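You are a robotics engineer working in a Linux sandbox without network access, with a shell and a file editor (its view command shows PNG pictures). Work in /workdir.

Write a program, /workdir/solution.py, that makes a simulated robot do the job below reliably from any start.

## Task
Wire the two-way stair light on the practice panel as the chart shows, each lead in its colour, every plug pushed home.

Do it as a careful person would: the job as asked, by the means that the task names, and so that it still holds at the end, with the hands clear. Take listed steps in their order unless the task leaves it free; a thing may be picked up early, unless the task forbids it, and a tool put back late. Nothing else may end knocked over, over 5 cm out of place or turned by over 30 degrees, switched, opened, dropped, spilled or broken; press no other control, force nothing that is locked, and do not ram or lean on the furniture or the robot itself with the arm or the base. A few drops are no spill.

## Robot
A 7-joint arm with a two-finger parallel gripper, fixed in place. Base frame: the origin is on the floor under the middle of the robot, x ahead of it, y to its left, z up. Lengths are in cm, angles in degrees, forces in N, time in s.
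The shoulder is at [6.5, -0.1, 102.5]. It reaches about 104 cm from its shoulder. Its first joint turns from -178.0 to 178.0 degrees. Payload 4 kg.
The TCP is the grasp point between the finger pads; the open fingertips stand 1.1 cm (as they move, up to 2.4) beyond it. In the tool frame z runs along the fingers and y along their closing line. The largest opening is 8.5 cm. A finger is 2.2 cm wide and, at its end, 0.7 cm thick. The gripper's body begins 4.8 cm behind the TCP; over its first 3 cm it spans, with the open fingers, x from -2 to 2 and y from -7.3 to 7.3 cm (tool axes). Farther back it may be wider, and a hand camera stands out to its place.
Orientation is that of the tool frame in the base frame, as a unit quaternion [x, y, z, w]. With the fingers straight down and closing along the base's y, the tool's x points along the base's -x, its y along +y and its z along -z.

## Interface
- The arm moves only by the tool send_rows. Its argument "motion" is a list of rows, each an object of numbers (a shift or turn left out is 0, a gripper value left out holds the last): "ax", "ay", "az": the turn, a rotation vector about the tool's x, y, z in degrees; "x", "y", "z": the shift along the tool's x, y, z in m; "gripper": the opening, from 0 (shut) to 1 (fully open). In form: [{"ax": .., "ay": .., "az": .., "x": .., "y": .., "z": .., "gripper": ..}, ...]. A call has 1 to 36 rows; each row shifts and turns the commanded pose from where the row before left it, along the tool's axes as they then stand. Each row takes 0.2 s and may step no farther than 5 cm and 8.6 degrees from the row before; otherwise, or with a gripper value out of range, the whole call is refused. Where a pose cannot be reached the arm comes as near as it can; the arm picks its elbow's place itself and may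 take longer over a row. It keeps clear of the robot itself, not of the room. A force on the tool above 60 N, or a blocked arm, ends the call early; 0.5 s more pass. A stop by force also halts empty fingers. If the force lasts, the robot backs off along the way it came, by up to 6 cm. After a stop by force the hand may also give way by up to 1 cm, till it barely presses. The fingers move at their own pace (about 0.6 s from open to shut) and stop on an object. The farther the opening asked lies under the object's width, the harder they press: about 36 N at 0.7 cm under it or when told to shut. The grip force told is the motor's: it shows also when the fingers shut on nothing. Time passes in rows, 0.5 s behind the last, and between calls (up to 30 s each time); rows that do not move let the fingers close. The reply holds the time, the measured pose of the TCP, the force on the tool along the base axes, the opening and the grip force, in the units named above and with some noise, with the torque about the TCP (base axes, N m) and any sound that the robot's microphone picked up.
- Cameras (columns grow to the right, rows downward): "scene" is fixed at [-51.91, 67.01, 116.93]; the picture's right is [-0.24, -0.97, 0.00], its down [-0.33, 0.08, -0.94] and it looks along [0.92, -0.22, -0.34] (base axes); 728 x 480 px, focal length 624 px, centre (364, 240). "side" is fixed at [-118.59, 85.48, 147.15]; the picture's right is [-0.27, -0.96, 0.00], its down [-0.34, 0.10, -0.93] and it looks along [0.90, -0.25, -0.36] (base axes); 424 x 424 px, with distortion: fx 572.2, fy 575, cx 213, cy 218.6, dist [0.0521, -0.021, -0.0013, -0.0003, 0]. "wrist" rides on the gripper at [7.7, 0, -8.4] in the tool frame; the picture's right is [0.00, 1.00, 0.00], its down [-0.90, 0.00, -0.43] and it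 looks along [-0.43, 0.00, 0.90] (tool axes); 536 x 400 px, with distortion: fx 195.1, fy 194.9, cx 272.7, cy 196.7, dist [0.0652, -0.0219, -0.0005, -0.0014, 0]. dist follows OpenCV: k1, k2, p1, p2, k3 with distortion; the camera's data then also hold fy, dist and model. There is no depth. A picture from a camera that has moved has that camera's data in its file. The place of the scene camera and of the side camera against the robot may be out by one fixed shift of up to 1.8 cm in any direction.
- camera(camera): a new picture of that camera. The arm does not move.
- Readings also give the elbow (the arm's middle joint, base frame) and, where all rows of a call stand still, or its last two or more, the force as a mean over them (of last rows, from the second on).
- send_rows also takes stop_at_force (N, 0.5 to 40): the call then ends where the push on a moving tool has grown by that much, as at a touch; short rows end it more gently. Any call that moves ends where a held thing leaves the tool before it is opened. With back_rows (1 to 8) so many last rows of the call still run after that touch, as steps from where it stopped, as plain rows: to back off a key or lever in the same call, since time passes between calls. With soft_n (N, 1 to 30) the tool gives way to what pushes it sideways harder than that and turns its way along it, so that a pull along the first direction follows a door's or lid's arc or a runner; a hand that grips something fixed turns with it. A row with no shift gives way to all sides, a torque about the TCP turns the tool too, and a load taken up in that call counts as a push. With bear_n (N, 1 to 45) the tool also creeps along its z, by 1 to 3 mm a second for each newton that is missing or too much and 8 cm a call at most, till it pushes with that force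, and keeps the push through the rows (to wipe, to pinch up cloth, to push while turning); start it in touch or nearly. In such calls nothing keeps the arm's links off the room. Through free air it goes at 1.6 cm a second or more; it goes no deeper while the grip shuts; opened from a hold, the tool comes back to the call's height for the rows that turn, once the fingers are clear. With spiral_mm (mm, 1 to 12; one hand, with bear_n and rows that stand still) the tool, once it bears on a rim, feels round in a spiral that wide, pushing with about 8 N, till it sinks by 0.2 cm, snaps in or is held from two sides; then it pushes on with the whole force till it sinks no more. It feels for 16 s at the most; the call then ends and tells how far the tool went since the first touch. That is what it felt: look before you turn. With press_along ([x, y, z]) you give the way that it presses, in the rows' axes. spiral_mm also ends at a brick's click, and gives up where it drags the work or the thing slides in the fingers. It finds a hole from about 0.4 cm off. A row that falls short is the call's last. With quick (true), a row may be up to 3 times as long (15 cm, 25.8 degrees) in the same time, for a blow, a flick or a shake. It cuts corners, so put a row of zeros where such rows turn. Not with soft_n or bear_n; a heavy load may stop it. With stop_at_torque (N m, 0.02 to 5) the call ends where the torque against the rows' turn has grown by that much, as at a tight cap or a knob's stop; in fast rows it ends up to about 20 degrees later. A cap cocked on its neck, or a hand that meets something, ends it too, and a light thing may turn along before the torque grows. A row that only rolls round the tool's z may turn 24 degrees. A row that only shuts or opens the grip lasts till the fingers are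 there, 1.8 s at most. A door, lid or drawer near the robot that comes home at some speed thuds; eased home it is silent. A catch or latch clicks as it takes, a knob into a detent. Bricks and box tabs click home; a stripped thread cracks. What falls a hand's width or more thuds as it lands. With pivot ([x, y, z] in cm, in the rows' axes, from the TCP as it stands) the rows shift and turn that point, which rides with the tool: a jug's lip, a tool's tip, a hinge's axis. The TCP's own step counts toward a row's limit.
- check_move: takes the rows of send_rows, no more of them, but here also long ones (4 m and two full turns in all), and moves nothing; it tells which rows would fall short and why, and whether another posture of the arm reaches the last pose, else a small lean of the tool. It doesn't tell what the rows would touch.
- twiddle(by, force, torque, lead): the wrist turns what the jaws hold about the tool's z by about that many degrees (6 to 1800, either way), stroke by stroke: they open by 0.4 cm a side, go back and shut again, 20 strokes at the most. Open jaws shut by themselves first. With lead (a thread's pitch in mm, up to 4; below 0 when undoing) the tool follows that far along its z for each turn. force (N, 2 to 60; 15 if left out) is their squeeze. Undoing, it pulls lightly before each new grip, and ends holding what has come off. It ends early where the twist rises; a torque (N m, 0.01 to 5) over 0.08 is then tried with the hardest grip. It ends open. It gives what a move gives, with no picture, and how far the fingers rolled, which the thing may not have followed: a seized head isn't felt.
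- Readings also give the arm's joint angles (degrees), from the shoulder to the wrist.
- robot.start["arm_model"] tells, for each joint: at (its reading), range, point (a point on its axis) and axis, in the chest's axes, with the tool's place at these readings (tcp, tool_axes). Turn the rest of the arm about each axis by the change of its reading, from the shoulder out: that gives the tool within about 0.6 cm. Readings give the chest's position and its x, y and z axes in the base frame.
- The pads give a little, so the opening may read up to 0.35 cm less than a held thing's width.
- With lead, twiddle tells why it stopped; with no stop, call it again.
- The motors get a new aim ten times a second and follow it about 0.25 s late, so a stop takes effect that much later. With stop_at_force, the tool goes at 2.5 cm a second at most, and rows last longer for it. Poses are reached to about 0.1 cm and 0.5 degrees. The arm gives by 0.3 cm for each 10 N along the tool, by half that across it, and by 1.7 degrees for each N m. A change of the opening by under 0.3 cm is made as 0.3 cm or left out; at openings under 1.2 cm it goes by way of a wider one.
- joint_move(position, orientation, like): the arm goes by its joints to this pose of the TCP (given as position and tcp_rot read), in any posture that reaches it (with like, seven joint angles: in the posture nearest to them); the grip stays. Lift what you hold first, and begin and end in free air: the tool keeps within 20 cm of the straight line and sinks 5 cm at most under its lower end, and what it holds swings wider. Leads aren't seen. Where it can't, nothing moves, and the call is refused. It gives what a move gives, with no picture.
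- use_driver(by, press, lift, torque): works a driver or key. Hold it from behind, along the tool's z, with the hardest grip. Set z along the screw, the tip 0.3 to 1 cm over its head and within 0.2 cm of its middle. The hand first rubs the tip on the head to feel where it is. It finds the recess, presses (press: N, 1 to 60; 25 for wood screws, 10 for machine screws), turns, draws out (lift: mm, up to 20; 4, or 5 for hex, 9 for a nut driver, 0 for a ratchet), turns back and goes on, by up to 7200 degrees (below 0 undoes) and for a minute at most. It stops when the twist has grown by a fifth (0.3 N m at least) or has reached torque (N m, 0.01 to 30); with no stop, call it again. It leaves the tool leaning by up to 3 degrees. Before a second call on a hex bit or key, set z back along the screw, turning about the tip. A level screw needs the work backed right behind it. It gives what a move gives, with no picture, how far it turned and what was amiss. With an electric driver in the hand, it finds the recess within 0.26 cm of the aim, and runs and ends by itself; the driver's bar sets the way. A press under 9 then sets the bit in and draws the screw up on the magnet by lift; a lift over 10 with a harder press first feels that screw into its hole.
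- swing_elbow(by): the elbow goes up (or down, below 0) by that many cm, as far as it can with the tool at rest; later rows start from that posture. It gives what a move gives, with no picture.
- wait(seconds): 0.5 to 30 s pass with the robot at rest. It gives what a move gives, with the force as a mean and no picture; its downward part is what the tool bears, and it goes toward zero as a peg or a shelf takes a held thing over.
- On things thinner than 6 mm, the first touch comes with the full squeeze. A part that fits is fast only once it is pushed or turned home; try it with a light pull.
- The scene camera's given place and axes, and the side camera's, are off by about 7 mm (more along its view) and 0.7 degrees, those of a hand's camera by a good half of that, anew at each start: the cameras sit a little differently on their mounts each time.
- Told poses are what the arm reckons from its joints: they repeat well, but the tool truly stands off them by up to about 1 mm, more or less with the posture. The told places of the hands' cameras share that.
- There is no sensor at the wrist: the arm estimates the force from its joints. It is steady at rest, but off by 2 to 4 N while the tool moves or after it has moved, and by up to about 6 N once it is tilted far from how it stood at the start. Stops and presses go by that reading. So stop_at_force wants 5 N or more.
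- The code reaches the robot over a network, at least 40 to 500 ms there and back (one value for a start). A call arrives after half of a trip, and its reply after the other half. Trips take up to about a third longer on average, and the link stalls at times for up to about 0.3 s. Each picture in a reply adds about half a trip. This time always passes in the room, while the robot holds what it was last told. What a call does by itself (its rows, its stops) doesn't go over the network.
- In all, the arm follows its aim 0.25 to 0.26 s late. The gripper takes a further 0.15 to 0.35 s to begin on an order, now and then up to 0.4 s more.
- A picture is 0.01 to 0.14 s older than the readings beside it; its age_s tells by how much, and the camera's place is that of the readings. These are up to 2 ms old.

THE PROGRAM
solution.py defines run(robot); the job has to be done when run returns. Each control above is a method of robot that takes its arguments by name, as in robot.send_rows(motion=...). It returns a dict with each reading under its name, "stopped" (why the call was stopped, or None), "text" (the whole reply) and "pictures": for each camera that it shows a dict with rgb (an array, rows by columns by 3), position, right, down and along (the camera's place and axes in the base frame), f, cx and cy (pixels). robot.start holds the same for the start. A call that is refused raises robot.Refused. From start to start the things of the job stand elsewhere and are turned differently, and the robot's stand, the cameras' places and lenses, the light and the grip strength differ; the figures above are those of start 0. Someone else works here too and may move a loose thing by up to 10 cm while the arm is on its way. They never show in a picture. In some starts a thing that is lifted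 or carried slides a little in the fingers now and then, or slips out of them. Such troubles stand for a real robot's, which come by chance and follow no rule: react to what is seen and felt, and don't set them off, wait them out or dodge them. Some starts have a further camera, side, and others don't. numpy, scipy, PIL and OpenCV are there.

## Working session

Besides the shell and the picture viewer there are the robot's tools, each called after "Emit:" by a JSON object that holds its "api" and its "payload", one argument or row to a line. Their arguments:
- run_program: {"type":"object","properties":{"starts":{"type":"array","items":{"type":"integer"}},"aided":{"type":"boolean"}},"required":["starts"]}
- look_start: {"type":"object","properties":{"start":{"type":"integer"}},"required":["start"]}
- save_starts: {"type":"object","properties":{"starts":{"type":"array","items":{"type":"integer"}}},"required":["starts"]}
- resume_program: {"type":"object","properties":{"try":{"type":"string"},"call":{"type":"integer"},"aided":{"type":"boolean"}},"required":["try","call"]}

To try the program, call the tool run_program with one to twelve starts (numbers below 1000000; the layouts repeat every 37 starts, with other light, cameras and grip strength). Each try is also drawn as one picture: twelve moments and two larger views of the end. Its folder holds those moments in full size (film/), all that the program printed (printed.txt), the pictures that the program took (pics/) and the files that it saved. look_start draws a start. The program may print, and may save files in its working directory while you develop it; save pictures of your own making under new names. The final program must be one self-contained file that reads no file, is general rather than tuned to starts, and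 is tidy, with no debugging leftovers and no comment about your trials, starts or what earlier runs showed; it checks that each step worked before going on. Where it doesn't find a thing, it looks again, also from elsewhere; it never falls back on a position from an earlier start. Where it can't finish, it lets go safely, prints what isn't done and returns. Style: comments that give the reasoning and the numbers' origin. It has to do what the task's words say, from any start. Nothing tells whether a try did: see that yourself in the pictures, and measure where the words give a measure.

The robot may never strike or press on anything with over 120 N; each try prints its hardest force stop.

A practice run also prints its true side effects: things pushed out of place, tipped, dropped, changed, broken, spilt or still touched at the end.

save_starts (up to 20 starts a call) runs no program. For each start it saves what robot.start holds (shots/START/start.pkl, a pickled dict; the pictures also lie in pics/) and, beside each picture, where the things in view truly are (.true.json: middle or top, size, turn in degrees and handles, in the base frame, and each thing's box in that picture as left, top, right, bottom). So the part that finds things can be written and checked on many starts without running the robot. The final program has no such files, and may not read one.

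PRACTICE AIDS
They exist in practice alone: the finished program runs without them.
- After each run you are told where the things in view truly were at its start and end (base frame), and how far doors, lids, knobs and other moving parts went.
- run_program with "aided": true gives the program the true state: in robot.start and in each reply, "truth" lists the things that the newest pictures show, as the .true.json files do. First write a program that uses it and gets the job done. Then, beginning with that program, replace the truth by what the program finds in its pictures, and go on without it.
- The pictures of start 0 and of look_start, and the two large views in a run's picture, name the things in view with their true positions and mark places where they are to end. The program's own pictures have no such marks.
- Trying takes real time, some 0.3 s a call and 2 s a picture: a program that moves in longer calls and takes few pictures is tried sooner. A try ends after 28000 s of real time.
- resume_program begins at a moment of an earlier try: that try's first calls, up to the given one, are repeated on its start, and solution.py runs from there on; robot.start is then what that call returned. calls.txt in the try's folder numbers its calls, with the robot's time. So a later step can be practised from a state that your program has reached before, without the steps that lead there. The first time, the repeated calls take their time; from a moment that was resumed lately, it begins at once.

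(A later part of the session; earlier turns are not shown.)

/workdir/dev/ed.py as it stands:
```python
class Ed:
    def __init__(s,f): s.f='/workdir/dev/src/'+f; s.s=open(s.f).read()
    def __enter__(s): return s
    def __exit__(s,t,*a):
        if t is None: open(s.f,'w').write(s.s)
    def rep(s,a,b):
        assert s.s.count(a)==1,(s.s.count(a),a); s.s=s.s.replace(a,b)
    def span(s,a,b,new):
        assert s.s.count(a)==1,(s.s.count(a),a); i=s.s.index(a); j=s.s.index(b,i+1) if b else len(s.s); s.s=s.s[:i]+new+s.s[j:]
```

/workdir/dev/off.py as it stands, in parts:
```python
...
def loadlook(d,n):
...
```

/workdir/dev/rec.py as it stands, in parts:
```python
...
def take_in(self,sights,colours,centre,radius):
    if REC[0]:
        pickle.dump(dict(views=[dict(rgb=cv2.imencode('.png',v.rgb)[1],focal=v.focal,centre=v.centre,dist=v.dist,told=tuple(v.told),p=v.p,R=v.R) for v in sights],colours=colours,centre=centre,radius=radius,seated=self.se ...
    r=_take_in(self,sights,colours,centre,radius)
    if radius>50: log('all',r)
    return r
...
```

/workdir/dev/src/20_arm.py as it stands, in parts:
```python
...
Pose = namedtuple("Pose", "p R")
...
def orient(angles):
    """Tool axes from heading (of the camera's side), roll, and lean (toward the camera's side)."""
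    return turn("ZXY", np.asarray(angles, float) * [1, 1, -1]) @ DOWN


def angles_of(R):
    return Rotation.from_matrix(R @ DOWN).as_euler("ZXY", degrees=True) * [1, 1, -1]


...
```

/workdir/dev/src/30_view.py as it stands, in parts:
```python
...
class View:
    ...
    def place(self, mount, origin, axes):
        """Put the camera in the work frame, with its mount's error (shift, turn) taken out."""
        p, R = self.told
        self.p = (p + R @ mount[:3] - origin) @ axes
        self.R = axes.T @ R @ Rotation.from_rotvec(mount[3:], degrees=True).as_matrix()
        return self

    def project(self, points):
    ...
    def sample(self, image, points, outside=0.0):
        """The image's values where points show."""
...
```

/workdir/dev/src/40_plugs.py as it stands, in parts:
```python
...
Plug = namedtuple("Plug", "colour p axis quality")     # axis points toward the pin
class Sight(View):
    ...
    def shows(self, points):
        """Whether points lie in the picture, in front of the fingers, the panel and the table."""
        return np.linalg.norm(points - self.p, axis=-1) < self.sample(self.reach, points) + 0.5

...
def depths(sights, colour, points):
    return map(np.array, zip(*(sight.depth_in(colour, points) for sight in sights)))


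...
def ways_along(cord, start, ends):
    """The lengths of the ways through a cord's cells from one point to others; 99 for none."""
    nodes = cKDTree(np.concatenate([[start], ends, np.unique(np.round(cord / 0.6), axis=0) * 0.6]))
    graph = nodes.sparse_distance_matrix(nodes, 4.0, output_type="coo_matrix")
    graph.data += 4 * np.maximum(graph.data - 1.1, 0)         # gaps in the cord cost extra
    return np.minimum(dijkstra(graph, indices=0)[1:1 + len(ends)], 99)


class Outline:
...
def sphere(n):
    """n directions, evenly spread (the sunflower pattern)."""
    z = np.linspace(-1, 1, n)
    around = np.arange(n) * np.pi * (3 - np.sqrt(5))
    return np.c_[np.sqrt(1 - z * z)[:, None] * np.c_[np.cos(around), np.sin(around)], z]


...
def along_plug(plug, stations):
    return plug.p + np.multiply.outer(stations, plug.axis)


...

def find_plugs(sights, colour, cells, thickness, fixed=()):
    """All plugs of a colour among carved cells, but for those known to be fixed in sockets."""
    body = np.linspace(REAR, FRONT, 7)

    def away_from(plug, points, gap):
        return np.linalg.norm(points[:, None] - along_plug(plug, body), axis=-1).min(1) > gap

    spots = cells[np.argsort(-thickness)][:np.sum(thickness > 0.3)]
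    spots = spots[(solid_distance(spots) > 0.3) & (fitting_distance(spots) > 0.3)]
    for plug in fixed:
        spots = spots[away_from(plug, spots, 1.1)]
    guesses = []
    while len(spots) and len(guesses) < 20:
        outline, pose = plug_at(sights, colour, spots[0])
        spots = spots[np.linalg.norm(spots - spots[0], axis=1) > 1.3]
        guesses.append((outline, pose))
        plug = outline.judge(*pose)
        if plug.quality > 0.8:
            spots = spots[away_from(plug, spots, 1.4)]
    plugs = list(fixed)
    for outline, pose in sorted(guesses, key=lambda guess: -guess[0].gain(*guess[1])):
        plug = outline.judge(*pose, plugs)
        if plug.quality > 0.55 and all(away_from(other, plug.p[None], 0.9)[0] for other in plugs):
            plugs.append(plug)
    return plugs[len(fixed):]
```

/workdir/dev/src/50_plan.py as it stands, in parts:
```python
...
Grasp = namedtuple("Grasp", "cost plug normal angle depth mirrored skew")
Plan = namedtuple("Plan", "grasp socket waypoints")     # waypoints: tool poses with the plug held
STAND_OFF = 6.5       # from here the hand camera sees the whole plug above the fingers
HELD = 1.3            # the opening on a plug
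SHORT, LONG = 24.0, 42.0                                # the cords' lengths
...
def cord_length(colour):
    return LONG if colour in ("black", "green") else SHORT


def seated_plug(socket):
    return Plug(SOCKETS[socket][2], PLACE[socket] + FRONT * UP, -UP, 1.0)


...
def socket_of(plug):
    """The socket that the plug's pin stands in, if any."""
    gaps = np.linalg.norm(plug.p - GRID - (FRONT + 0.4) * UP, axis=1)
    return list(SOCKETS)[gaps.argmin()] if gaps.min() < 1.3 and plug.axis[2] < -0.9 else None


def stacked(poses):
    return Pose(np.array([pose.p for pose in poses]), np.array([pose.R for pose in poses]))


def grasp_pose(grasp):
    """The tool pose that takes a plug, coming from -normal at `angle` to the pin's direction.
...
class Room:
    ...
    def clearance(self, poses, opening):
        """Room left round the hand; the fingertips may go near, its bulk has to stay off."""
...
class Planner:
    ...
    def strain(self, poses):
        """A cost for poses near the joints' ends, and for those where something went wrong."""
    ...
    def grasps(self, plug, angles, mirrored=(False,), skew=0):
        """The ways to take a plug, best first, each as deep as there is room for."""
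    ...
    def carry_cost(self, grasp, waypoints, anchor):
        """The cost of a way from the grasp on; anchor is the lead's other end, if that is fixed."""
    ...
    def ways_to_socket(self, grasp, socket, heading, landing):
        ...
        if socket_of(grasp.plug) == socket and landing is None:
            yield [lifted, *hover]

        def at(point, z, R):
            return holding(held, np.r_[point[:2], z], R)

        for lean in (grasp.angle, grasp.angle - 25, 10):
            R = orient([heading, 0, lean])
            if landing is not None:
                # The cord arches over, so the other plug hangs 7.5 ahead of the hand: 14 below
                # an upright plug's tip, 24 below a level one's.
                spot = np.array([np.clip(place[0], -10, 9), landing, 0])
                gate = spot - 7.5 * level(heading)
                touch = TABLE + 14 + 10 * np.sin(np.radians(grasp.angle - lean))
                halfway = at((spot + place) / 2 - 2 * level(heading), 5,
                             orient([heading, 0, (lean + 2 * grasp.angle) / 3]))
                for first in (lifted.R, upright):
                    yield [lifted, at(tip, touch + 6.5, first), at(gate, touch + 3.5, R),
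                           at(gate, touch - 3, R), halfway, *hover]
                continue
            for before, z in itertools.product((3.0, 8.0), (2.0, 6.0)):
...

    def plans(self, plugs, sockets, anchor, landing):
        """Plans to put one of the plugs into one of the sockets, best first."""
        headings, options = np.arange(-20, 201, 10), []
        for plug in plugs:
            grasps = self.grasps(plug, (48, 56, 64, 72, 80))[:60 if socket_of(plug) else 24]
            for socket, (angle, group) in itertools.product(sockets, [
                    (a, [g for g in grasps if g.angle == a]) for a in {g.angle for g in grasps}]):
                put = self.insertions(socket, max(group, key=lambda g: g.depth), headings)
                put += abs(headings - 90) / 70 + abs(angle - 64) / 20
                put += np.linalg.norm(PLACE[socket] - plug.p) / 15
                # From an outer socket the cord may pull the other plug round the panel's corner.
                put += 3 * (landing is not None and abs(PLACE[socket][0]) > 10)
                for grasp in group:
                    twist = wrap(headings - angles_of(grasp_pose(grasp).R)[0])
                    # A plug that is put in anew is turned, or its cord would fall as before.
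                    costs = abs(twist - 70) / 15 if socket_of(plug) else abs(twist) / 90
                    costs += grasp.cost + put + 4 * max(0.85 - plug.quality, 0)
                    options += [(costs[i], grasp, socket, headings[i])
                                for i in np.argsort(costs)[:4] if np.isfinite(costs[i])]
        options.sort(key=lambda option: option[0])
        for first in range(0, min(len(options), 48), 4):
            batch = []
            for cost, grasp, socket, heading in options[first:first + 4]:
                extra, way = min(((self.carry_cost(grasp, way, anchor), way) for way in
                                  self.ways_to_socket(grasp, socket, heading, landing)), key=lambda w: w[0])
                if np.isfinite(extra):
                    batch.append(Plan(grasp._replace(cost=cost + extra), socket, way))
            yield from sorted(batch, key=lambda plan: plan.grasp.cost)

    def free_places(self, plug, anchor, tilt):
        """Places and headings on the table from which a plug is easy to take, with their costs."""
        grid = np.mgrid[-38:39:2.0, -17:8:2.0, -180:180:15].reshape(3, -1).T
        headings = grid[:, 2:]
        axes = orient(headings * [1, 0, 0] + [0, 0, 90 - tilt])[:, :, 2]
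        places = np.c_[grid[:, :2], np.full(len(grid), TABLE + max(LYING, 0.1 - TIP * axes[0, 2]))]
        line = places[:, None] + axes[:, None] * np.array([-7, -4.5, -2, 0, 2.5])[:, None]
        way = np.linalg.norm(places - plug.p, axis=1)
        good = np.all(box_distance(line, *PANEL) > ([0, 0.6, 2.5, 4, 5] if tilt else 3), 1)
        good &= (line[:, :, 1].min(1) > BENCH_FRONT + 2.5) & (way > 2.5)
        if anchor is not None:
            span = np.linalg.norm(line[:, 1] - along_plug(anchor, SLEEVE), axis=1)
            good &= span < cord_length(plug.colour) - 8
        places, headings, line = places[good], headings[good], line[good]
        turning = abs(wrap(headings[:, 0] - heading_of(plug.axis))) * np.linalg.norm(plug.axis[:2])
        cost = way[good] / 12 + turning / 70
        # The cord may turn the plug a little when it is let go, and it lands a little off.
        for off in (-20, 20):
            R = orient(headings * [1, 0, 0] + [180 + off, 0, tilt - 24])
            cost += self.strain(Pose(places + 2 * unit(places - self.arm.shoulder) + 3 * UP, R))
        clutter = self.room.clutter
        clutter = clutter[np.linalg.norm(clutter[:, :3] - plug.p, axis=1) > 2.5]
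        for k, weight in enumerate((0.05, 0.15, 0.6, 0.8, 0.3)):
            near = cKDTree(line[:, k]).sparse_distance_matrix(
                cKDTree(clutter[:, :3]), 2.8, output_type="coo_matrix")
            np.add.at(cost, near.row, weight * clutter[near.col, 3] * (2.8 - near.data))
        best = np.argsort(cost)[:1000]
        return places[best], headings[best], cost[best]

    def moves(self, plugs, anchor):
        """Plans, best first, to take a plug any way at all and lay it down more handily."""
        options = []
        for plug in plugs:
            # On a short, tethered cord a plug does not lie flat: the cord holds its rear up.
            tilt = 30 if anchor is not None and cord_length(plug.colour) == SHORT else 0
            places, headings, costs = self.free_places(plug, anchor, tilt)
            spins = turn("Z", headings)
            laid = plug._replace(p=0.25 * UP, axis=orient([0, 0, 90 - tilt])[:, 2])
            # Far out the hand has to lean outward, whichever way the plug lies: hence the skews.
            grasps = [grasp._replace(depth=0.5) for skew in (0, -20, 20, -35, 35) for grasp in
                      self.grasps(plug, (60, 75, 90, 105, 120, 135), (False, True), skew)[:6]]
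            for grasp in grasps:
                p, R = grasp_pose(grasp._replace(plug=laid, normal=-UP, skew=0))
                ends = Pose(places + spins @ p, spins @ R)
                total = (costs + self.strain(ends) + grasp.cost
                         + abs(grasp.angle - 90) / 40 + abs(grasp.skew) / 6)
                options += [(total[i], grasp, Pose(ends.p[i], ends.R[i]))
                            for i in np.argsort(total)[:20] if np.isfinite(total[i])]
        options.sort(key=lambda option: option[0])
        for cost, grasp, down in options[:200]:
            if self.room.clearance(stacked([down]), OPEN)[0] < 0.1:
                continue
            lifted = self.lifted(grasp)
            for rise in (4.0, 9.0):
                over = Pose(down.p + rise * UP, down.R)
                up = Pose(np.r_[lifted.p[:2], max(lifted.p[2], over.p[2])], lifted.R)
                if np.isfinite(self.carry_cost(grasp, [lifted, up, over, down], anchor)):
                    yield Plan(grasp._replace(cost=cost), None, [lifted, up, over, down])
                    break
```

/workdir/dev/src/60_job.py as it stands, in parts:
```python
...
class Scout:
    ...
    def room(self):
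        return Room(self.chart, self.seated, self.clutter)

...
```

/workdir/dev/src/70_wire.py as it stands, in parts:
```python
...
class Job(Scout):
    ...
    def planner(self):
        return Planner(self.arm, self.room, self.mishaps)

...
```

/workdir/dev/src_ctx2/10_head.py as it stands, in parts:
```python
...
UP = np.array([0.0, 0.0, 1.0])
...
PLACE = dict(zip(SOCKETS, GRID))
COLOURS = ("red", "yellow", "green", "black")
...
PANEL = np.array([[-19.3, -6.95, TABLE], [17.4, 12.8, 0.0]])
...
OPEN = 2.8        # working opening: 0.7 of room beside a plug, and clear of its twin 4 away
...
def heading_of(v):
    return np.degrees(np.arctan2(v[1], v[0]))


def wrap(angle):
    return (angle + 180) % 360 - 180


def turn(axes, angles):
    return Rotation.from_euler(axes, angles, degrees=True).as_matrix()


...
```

```bash
cd /workdir/dev; cp -r src src_ctx5a; cat > p_tmp.py <<'EOF'
from ed import Ed
with Ed('40_plugs.py') as e:
    e.rep('''def find_plugs(sights''','''def true_colour(sights, plug):
    """Whether a plug shows in its own colour; one of another colour could hide a mere cord."""
    def votes(colour):
        depth, known = depths(sights, colour, along_plug(plug, np.linspace(-1.2, 0.6, 5)))
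        return np.sum(known & (depth > 0.3))

    return votes(plug.colour) >= max(map(votes, COLOURS))


def handles(plug, cord):
    """Clear, straight stretches of cord a few cm behind a plug, each in the form of a Plug."""
    ring = cord[abs(np.linalg.norm(cord - plug.p, axis=1) - 5.5) < 2]
    spots = np.unique(np.round(ring / 1.5), axis=0) * 1.5
    found = []
    for spot, way in zip(spots, ways_along(cord, plug.p, spots)):
        near = cord[np.linalg.norm(cord - spot, axis=1) < 1.7]
        if way < 11 and len(near) > 5:
            middle = near.mean(0)
            _, spread, axes = np.linalg.svd(near - middle, full_matrices=False)
            if spread[0] > 1.5 * spread[1] and all(
                    np.linalg.norm(middle - other.p) > 0.8 for other in found):
                found.append(plug._replace(p=middle, axis=axes[0]))
    return found


def find_plugs(sights''')
    e.rep('''        if plug.quality > 0.55 and all(away_from(other, plug.p[None], 0.9)[0] for other in plugs):
''','''        if (plug.quality > 0.55 and true_colour(sights, plug)
                and all(away_from(other, plug.p[None], 0.9)[0] for other in plugs)):
''')
with Ed('50_plan.py') as e:
    e.rep('''Plan = namedtuple("Plan", "grasp socket waypoints")     # waypoints: tool poses with the plug held
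''','''# The waypoints are tool poses with the plug held; a towed plug is held by its cord.
Plan = namedtuple("Plan", "grasp socket waypoints towed", defaults=[None])
''')
    e.rep('''def stacked(poses)''','''def landing_spot(socket, landing):
    """Where to set the other plug down: before the socket, but well off the panel's corners."""
    return np.array([np.clip(PLACE[socket][0], -10, 9), landing, 0])


def stacked(poses)''')
    e.rep('''                spot = np.array([np.clip(place[0], -10, 9), landing, 0])
''','''                spot = landing_spot(socket, landing)
''')
    e.rep('''    def plans(self, plugs''','''    def folding(self, plug, socket, headings, landing):
        """A cost for headings that would fold a short lead's cord under its first plug.

        The cord keeps curving to the side that it lay on. It swings clear of the socket if the
        hand heads straight there from the landing spot, or is turned to that same side.
        """
        swing = wrap(headings - heading_of(PLACE[socket] - landing_spot(socket, landing)))
        cord = self.room.clutter[self.room.clutter[:, 4] == COLOURS.index(plug.colour)]
        behind, left = np.array([-plug.axis, np.cross(plug.axis, UP)]) @ (cord[:, :3] - plug.p).T
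        curl = cord[:, 3] @ (left * (abs(behind - 5.5) < 8.5) * (abs(left) < 7) * (cord[:, 2] < -2))
        against = abs(swing) if socket_of(plug) else -np.sign(curl) * swing
        return np.maximum(against - 15, 0) / 6

    def plans(self, plugs''')
    e.rep('''                # From an outer socket the cord may pull the other plug round the panel's corner.
                put += 3 * (landing is not None and abs(PLACE[socket][0]) > 10)
''','''                if landing is not None:
                    put += self.folding(plug, socket, headings, landing)
                    # From an outer socket the cord may pull the other plug round the corner.
                    put += 3 * (abs(PLACE[socket][0]) > 10)
''')
    e.rep('''    def free_places(self, plug, anchor, tilt):
        """Places and headings on the table from which a plug is easy to take, with their costs."""''','''    def free_places(self, plug, anchor, tilt, slack):
        """Places and headings on the table from which a plug is easy to take, with their costs.

        A tethered cord is left with `slack`, for its bends.
        """''')
    e.rep('''cord_length(plug.colour) - 8''','''cord_length(plug.colour) - slack''')
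    e.rep('''        return places[best], headings[best], cost[best]
''','''        return places[best], turn("Z", headings[best]), cost[best]

    def set_downs(self, grasp, pose, free, towed=None):
        """The best plans to end at free places; pose holds the plug at the origin, along x."""
        places, spins, costs = free
        ends = Pose(places + spins @ pose.p, spins @ pose.R)
        costs = costs + self.strain(ends) + grasp.cost + abs(grasp.angle - 90) / 40
        return [Plan(grasp._replace(cost=costs[i]), None, [Pose(ends.p[i], ends.R[i])], towed)
                for i in np.argsort(costs)[:20] if np.isfinite(costs[i])]

    def completed(self, plans, anchor):
        """Those of the plans, best first, that have a way from the grasp to their end."""
        for plan in sorted(plans, key=lambda plan: plan.grasp.cost)[:200]:
            lifted, down = self.lifted(plan.grasp), plan.waypoints[-1]
            if self.room.clearance(stacked([down]), OPEN)[0] < 0.1:
                continue
            for rise in (4.0, 9.0):
                over = Pose(down.p + rise * UP, down.R)
                up = Pose(np.r_[lifted.p[:2], max(lifted.p[2], over.p[2])], lifted.R)
                if np.isfinite(self.carry_cost(plan.grasp, [lifted, up, over, down], anchor)):
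                    yield plan._replace(waypoints=[lifted, up, over, down])
                    break
''')
    s=open('/workdir/dev/src/50_plan.py').read()
    old=s[s.index('    def moves(self'):]
    e.rep(old,'''    def moves(self, plugs, anchor):
        """Plans, best first, to take a plug any way at all and lay it down more handily."""
        plans = []
        for plug in plugs:
            # On a short, tethered cord a plug does not lie flat: the cord holds its rear up.
            tilt = 30 if anchor is not None and cord_length(plug.colour) == SHORT else 0
            free = self.free_places(plug, anchor, tilt, 8)
            laid = plug._replace(p=0.25 * UP, axis=orient([0, 0, 90 - tilt])[:, 2])
            # Far out the hand has to lean outward, whichever way the plug lies: hence the skews.
            for skew in (0, -20, 20, -35, 35):
                for grasp in self.grasps(plug, range(60, 136, 15), (False, True), skew)[:6]:
                    grasp = grasp._replace(cost=grasp.cost + abs(skew) / 6, depth=0.5)
                    pose = grasp_pose(grasp._replace(plug=laid, normal=-UP, skew=0))
                    plans += self.set_downs(grasp, pose, free)
        yield from self.completed(plans, anchor)

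    def tows(self, plugs, anchor, cord):
        """Plans, best first, to take a plug by its cord and move it, as it lies, to a free place."""
        plans = []
        for plug in plugs:
            free = self.free_places(plug, anchor, 0, 5.5)
            unturn = turn("Z", -heading_of(plug.axis))
            for handle in handles(plug, cord):
                for grasp in self.grasps(handle, (60, 90, 120), (False, True))[:4]:
                    # The nearer the plug, the better it follows.
                    grasp = grasp._replace(cost=grasp.cost + np.linalg.norm(handle.p - plug.p) / 2)
                    p, R = grasp_pose(grasp)
                    pose = Pose(unturn @ (p - plug.p) + 0.8 * UP, unturn @ R)
                    plans += self.set_downs(grasp, pose, free, plug)
        yield from self.completed(plans, anchor)


''')
EOF
python p_tmp.py; cat > tw.py <<'EOF'
from off import *
np.set_printoptions(precision=1)
def fmt(p): return '%s%s%s q%.2f'%(p.colour[0],p.p,p.axis,p.quality)
rows=[]
for a in sys.argv[1:]:
    run,n,*anc=a.split(':'); job,vs,L=loadlook(run,int(n)); col=L['colours'][0]
    plugs=job.take_in(vs,L['colours'],L['centre'],L['radius']); anchor=seated_plug(anc[0]) if anc else None
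    plugs=[p for p in plugs if np.linalg.norm(p.p-L['centre'])<9]
    t=time.time(); H=[h for p in plugs for h in handles(p,job.cords[col])]
    pl=next(job.planner.tows(plugs,anchor,job.cords[col]),None)
    print(a,[fmt(p) for p in plugs],len(H),'%.1fs'%(time.time()-t))
    if pl: g=pl.grasp; print('   c%.1f'%g.cost,fmt(g.plug),g.angle,g.depth,angles_of(grasp_pose(g).R),grasp_pose(g).p,'->',pl.waypoints[-1].p,angles_of(pl.waypoints[-1].R))
    t=[];S=130;pt=plugs[0].p if plugs else L['centre']
    for v in vs[:4]:
        c=v.project(pt); k=S/(9*v.focal[0]/np.linalg.norm(pt-v.p)); M=np.array([[k,0,S-k*c[0]],[0,k,S-k*c[1]]])
        im=cv2.warpAffine(v.rgb[...,::-1],M,(2*S,2*S),flags=cv2.INTER_CUBIC).copy()
        for h in H:
            u=(v.project(along_plug(h,[-.5,.5]))*k+M[:,2]).astype(int); cv2.line(im,tuple(map(int,u[0])),tuple(map(int,u[1])),(255,255,0) if not(pl and np.allclose(h.p,pl.grasp.plug.p)) else (255,0,0),2)
        t.append(im)
    while len(t)<4: t.append(np.zeros((2*S,2*S,3),np.uint8))
    rows.append(np.hstack(t))
cv2.imwrite('/workdir/v/a.png',np.vstack(rows[:4]))
EOF
python tw.py "019_start21:300:switch B C" "019_start21:388:switch B C" 019_start22:954 "019_start22:545:switch B 1" "019_start21:331:switch B C" "019_start21:419:switch B C" "019_start21:448:switch B C" "019_start21:478:switch B C" "019_start21:541:switch B C" 019_start22:669 019_start22:629
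```

```text
019_start21:300:switch B C ['r[ 9.2 -7.7 -3.3][-1.   0.1 -0. ] q0.82'] 10 0.7s
   c4.3 r[13.8 -7.5  1. ][0.8 0.6 0.2] q0.82 90 0.8 [-140.3  -11.8  -10.1] [13.6 -8.1  2.5] -> [ 14.5 -11.    3.3] [-135.1  -11.8  -10.1]
019_start21:388:switch B C ['r[ 5.6 -7.8 -2.2][-0.9  0.1 -0.3] q0.71'] 8 0.8s
   c3.5 r[ 7.6 -8.6  0.9][ 1.  -0.   0.2] q0.71 120 1.1 [-176.4  -23.4   16.6] [ 8.2 -9.2  2.5] -> [  6.9 -12.1   2.1] [-168.8  -23.4   16.6]
019_start22:954 ['y[-1.  -8.2 -2.3][ 1.  -0.2 -0.2] q0.55', 'y[-0.7 -8.1 -3.3][ 1.   0.2 -0. ] q0.66'] 21 2.5s
   c3.7 y[-1.6 -9.6 -0.4][ 0.6 -0.3 -0.8] q0.66 60 0.8 [134.  -14.9  23.4] [ -1.6 -10.4   1.8] -> [  1.3 -13.3   2.6] [138.5 -14.9  23.4]
019_start22:545:switch B 1 ['y[ 8.9 -7.9 -2.5][-0.9  0.2 -0.4] q0.90'] 7 0.5s
   c3.6 y[12.2 -8.6 -0.6][0.9 0.  0.3] q0.90 120 0.8 [-148.9  -55.1   -4.1] [ 12.9 -10.2   0.6] -> [ 11.9 -13.5   0.6] [-150.9  -55.1   -4.1]
019_start21:331:switch B C ['r[ 5.  -7.9 -2.8][-0.9  0.3 -0.2] q0.91'] 11 0.9s
   c3.5 r[ 6.2 -8.2  0.6][ 0.9 -0.1  0.5] q0.91 120 1.1 [-176.3  -20.7   -2.2] [ 6.3 -8.8  2.3] -> [  3.5 -11.5   2.6] [-158.5  -20.7   -2.2]
019_start21:419:switch B C ['r[10.4 -8.  -2.4][ 0.9  0.4 -0.4] q0.83'] 6 0.5s
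   c3.9 r[ 8.  -9.2  0.9][1.  0.1 0.2] q0.83 120 1.1 [-170.2  -11.7   16.9] [ 8.6 -9.5  2.5] -> [ 14.  -12.2   2.4] [-177.6  -11.7   16.9]
019_start21:448:switch B C ['r[13.6 -8.7 -3.3][ 0.8  0.6 -0. ] q0.94'] 5 0.4s
   c4.8 r[  8.1 -10.5  -2.2][ 0.6 -0.5 -0.5] q0.94 60 1.1 [140.4  -0.    3.1] [  7.8 -10.3  -0.1] -> [ 10.  -10.4   0.7] [119.3  -0.    3.1]
019_start21:478:switch B C ['r[ 9.9 -7.9 -3.3][-1.   0.3  0. ] q0.91'] 9 0.7s
   c4.9 r[12.6 -9.1  1.5][ 0.6 -0.  -0.8] q0.91 60 1.1 [-14.3   6.9 -25.1] [13.  -9.5  3.6] -> [  3.4 -11.7   4.4] [  2.6   6.9 -25.1]
019_start21:541:switch B C ['r[11.8 -7.8 -2.2][ 0.9  0.1 -0.4] q0.74'] 8 0.6s
   c3.3 r[10.1 -8.   0.5][ 0.8  0.4 -0.5] q0.74 60 1.1 [-167.8  -21.3   -1.1] [ 9.7 -8.9  2.4] -> [ 13.8 -11.9   2. ] [-173.6  -21.3   -1.1]
019_start22:669 [] 0 0.0s
019_start22:629 ['y[-13.9 -10.3  -3.3][ 1.  -0.1  0. ] q0.88', 'y[-14.5 -14.3  -3.3][ 1.  -0.1  0. ] q0.87'] 13 1.3s
   c3.2 y[-13.9 -10.5  -2.3][-0.9 -0.   0.5] q0.87 120 1.1 [-3.4 10.2 -2.2] [-13.9 -10.9  -0.6] -> [-11.8 -13.5   0.2] [ 2.9 10.2 -2.2]
```

View /workdir/v/a.png

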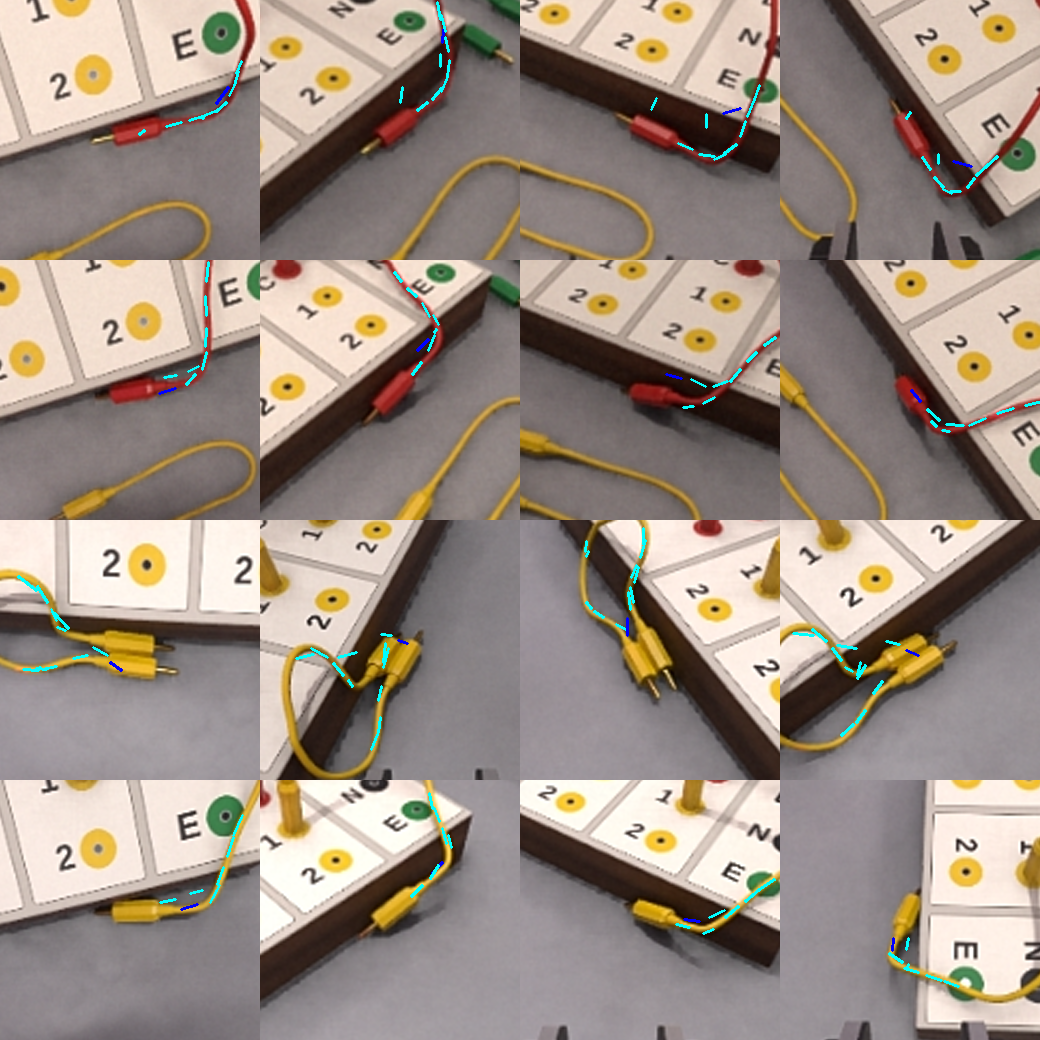

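```bash
cd /workdir/dev; cat > p_tmp.py <<'EOF'
from ed import Ed
with Ed('40_plugs.py') as e:
    s=open('/workdir/dev/src/40_plugs.py').read()
    e.rep(s[s.index('def handles('):s.index('def find_plugs(')],'''def handles(sights, plug, cord):
    """Straight stretches of cord a few cm behind a plug, each in the form of a Plug."""
    spots = cord[abs(np.linalg.norm(cord - plug.p, axis=1) - 5.5) < 2]
    axes = sphere(200)[100:]
    lines = spots[:, None, None] + axes[:, None] * np.linspace(-1, 1, 5)[:, None]
    if not len(spots):
        return []
    depth, known = depths(sights, plug.colour, lines)
    # Only a thin line tells where a cord is: before a plug's body any ghost seems to show.
    fits = np.where(known, np.interp(depth, [-0.2, 0.1, 0.25, 0.4], [-2, 1, 1, 0]), 0)
    fits = fits.mean(3).sum(0)
    found = []
    for i in np.argsort(-fits.max(1)):
        if fits[i].max() > 2.3 and all(np.linalg.norm(spots[i] - h.p) > 1 for h in found):
            found.append(plug._replace(p=spots[i], axis=axes[fits[i].argmax()]))
    ways = ways_along(cord, plug.p, np.reshape([handle.p for handle in found], (-1, 3)))
    return [handle for handle, way in zip(found, ways) if way < 13]


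''')
with Ed('50_plan.py') as e:
    e.rep('def tows(self, plugs, anchor, cord):','def tows(self, plugs, anchor, sights, cord):')
    e.rep('handles(plug, cord)','handles(sights, plug, cord)')
EOF
python p_tmp.py; sed -i 's/handles(p,job/handles(vs,p,job/; s/tows(plugs,anchor,job/tows(plugs,anchor,vs,job/' tw.py; python tw.py "019_start21:300:switch B C" "019_start21:388:switch B C" 019_start22:954 "019_start22:545:switch B 1" "019_start21:331:switch B C" "019_start21:419:switch B C" "019_start21:448:switch B C" "019_start21:478:switch B C" "019_start21:541:switch B C" 019_start22:759 019_start22:629 019_start21:940 | cut -c1-150
```

```text
019_start21:300:switch B C ['r[ 9.2 -7.7 -3.3][-1.   0.1 -0. ] q0.82'] 4 0.3s
019_start21:388:switch B C ['r[ 5.6 -7.8 -2.2][-0.9  0.1 -0.3] q0.71'] 5 0.4s
   c6.8 r[ 8.9 -8.4 -0.2][0. 0. 1.] q0.71 120 0.5 [114.   0.  60.] [  9.8 -10.3   0.7] -> [  8.5 -13.    0.4] [121.6   0.   60. ]
019_start22:954 ['y[-1.  -8.2 -2.3][ 1.  -0.2 -0.2] q0.55', 'y[-0.7 -8.1 -3.3][ 1.   0.2 -0. ] q0.66'] 14 1.3s
   c7.9 y[-5.  -7.   0.6][-0.1  0.5  0.8] q0.55 120 0.5 [-78.6   0.  -28.1] [-4.7 -8.3  2.5] -> [ -1.7 -11.7   2.3] [-68.6   0.  -28.1]
019_start22:545:switch B 1 ['y[ 8.9 -7.9 -2.5][-0.9  0.2 -0.4] q0.90'] 4 0.3s
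   c4.2 y[13.3 -8.4 -0.2][0.6 0.5 0.6] q0.90 120 1.1 [-104.7  -36.2  -18.9] [14.2 -9.2  1.2] -> [ 13.2 -12.5   1.2] [-106.7  -36.2  -18.9]
019_start21:331:switch B C ['r[ 5.  -7.9 -2.8][-0.9  0.3 -0.2] q0.91'] 5 0.4s
   c5.8 r[ 9.7 -9.2 -0.6][0. 0. 1.] q0.91 120 0.5 [114.   0.  60.] [ 10.6 -11.1   0.3] -> [  8.3 -12.4   0.6] [131.8   0.   60. ]
019_start21:419:switch B C ['r[10.4 -8.  -2.4][ 0.9  0.4 -0.4] q0.83'] 4 0.4s
   c4.3 r[ 4.9 -8.   0.2][-0.5  0.8  0. ] q0.83 90 1.1 [-58.9  48.   -3. ] [ 4.3 -8.8  1.1] -> [  9.8 -11.    0.9] [-66.3  48.   -3. ]
019_start21:448:switch B C ['r[13.6 -8.7 -3.3][ 0.8  0.6 -0. ] q0.94'] 3 0.3s
   c5.4 r[ 10.5 -10.8  -3. ][-0.8 -0.6  0.2] q0.94 120 0.8 [35.9  0.  16.9] [ 10.1 -11.1  -1. ] -> [ 11.8 -12.   -0.2] [14.8  0.  16.9]
019_start21:478:switch B C ['r[ 9.9 -7.9 -3.3][-1.   0.3  0. ] q0.91'] 4 0.4s
   c5.7 r[14.9 -6.   1.8][-0.3  0.6  0.7] q0.91 120 1.1 [-66.2   0.  -15.9] [15.1 -6.4  3.5] -> [ 4.6 -8.1  4.3] [-49.2   0.  -15.9]
019_start21:541:switch B C ['r[11.8 -7.8 -2.2][ 0.9  0.1 -0.4] q0.74'] 5 0.4s
   c6.0 r[ 7.3 -4.4  0.6][-0.2 -1.   0. ] q0.74 120 0.5 [-99.2  -0.  -27.4] [ 7.2 -5.2  2.8] -> [11.  -9.3  2.4] [-90.   -0.  -27.4]
019_start22:759 ['y[-0.3 -9.3 -3.3][ 1.  -0.2 -0. ] q0.63', 'y[  0.1 -10.1  -2.5][ 0.8  0.1 -0.5] q0.70'] 14 1.5s
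   c5.8 y[-5.5 -7.5  0.2][-0.4  0.8  0.4] q0.70 120 0.5 [-66.   11.1   7.4] [-5.9 -7.6  2.5] -> [ -6.2 -11.4   2.4] [-58.1  11.1   7.4]
019_start22:629 ['y[-13.9 -10.3  -3.3][ 1.  -0.1  0. ] q0.88', 'y[-14.5 -14.3  -3.3][ 1.  -0.1  0. ] q0.87'] 18 1.6s
   c3.5 y[-13.8 -14.5  -2.6][-0.6 -0.1  0.8] q0.88 120 1.1 [  6.4   0.  -26. ] [-13.1 -14.4  -1. ] -> [ -8.6 -15.   -0.2] [ 14.6   0.  -26. ]
019_start21:940 ['b[-28.7 -12.   -3.3][ 0.7 -0.8  0. ] q0.76'] 4 0.4s
   c5.2 b[-32.5  -7.   -3.4][-0.5  0.8  0. ] q0.76 90 0.5 [-56.7   0.   -2. ] [-32.3  -7.3  -1.5] -> [-33.9 -10.6  -0.7] [-52.8   0.   -2. ]
```

View /workdir/v/a.png

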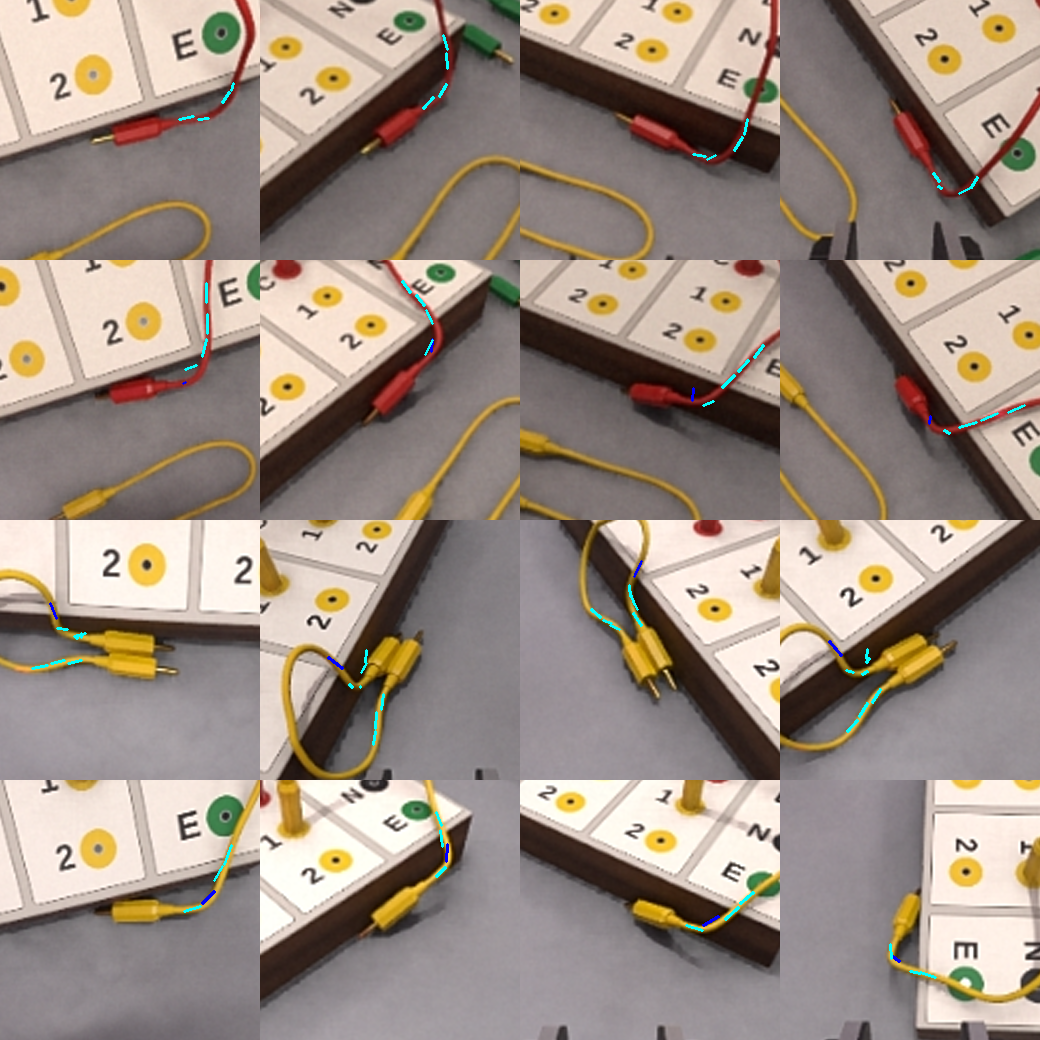

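```bash
cd /workdir/dev; cat > side.py <<'EOF'
from off import *
pts=np.array([[x,PANEL[0,1],z] for x in np.arange(-18,17,0.5) for z in (-3.2,-2.5,-1.8,-1.1)])
for run in sorted(glob.glob('/workdir/runs/019_*'))+sorted(glob.glob('/workdir/runs/013_*')):
    run=run.split('/')[-1]; ns=sorted(int(f.split('look')[1][:-4]) for f in glob.glob('/workdir/runs/%s/look*.pkl'%run))
    job,vs,L=loadlook(run,ns[2]); vs=[v for v in vs if v.p[1]<-16]
    if not vs: continue
    v=min(vs,key=lambda v:v.p[1]); ok=v.shows(pts)
    im=v.rgb.astype(np.float32); grey=np.median(v.sample(im,np.array([[x,-17,-4.] for x in range(-15,15)])),0)
    c=v.sample(im,pts)[ok]/grey; s=v.sample(v.share['red'],pts)[ok]
    red=(v.share['red']>0.9); u=(im/grey)[red]
    print(run[4:],'side rgb',np.median(c,0),'share',np.percentile(s,[25,50,75,90]),'red rgb',np.percentile(u[:,0]-u[:,1],[10,50]))
EOF
python side.py
```

```text
start16 side rgb [0.33 0.24 0.32] share [0.   0.   0.   0.21] red rgb [0.52 0.71]
start17 side rgb [0.31 0.21 0.16] share [0.   0.   0.01 0.08] red rgb [0.43 0.72]
start18 side rgb [0.33 0.22 0.17] share [0.   0.   0.   0.04] red rgb [0.44 0.71]
start19 side rgb [0.72 0.48 0.37] share [0. 0. 0. 0.] red rgb [1.27 1.89]
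start21 side rgb [0.34 0.23 0.17] share [0. 0. 0. 0.] red rgb [0.34 0.67]
start22 side rgb [0.3  0.2  0.16] share [0.   0.   0.   0.01] red rgb [0.45 0.66]
start23 side rgb [0.34 0.25 0.2 ] share [0.   0.   0.   0.09] red rgb [0.56 0.74]
start24 side rgb [0.34 0.25 0.21] share [0.   0.   0.   0.53] red rgb [0.53 0.71]
start25 side rgb [0.31 0.21 0.15] share [0.   0.   0.   0.03] red rgb [0.49 0.72]
start26 side rgb [0.36 0.27 0.24] share [0. 0. 0. 0.] red rgb [0.53 0.73]
start4 side rgb [0.35 0.25 0.21] share [0. 0. 0. 0.] red rgb [0.56 0.75]
start8 side rgb [0.3  0.2  0.15] share [0.   0.   0.06 0.18] red rgb [0.45 0.65]
start10 side rgb [0.33 0.22 0.15] share [0.   0.   0.01 0.09] red rgb [0.45 0.69]
start11 side rgb [0.33 0.23 0.18] share [0. 0. 0. 0.] red rgb [0.44 0.69]
start12 side rgb [0.31 0.21 0.16] share [0.   0.   0.   0.02] red rgb [0.46 0.72]
start13 side rgb [0.29 0.19 0.14] share [0.   0.   0.   0.09] red rgb [0.41 0.65]
start15 side rgb [0.3  0.19 0.14] share [0.   0.01 0.21 0.97] red rgb [0.27 0.61]
start16 side rgb [0.33 0.23 0.32] share [0.   0.   0.   0.02] red rgb [0.52 0.72]
start4 side rgb [0.34 0.25 0.21] share [0. 0. 0. 0.] red rgb [0.55 0.76]
start5 side rgb [0.3  0.22 0.18] share [0. 0. 0. 0.] red rgb [0.46 0.67]
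start7 side rgb [0.3  0.23 0.36] share [0. 0. 0. 0.] red rgb [0.49 0.66]
start8 side rgb [0.3  0.19 0.15] share [0.   0.   0.01 0.1 ] red rgb [0.45 0.65]
```

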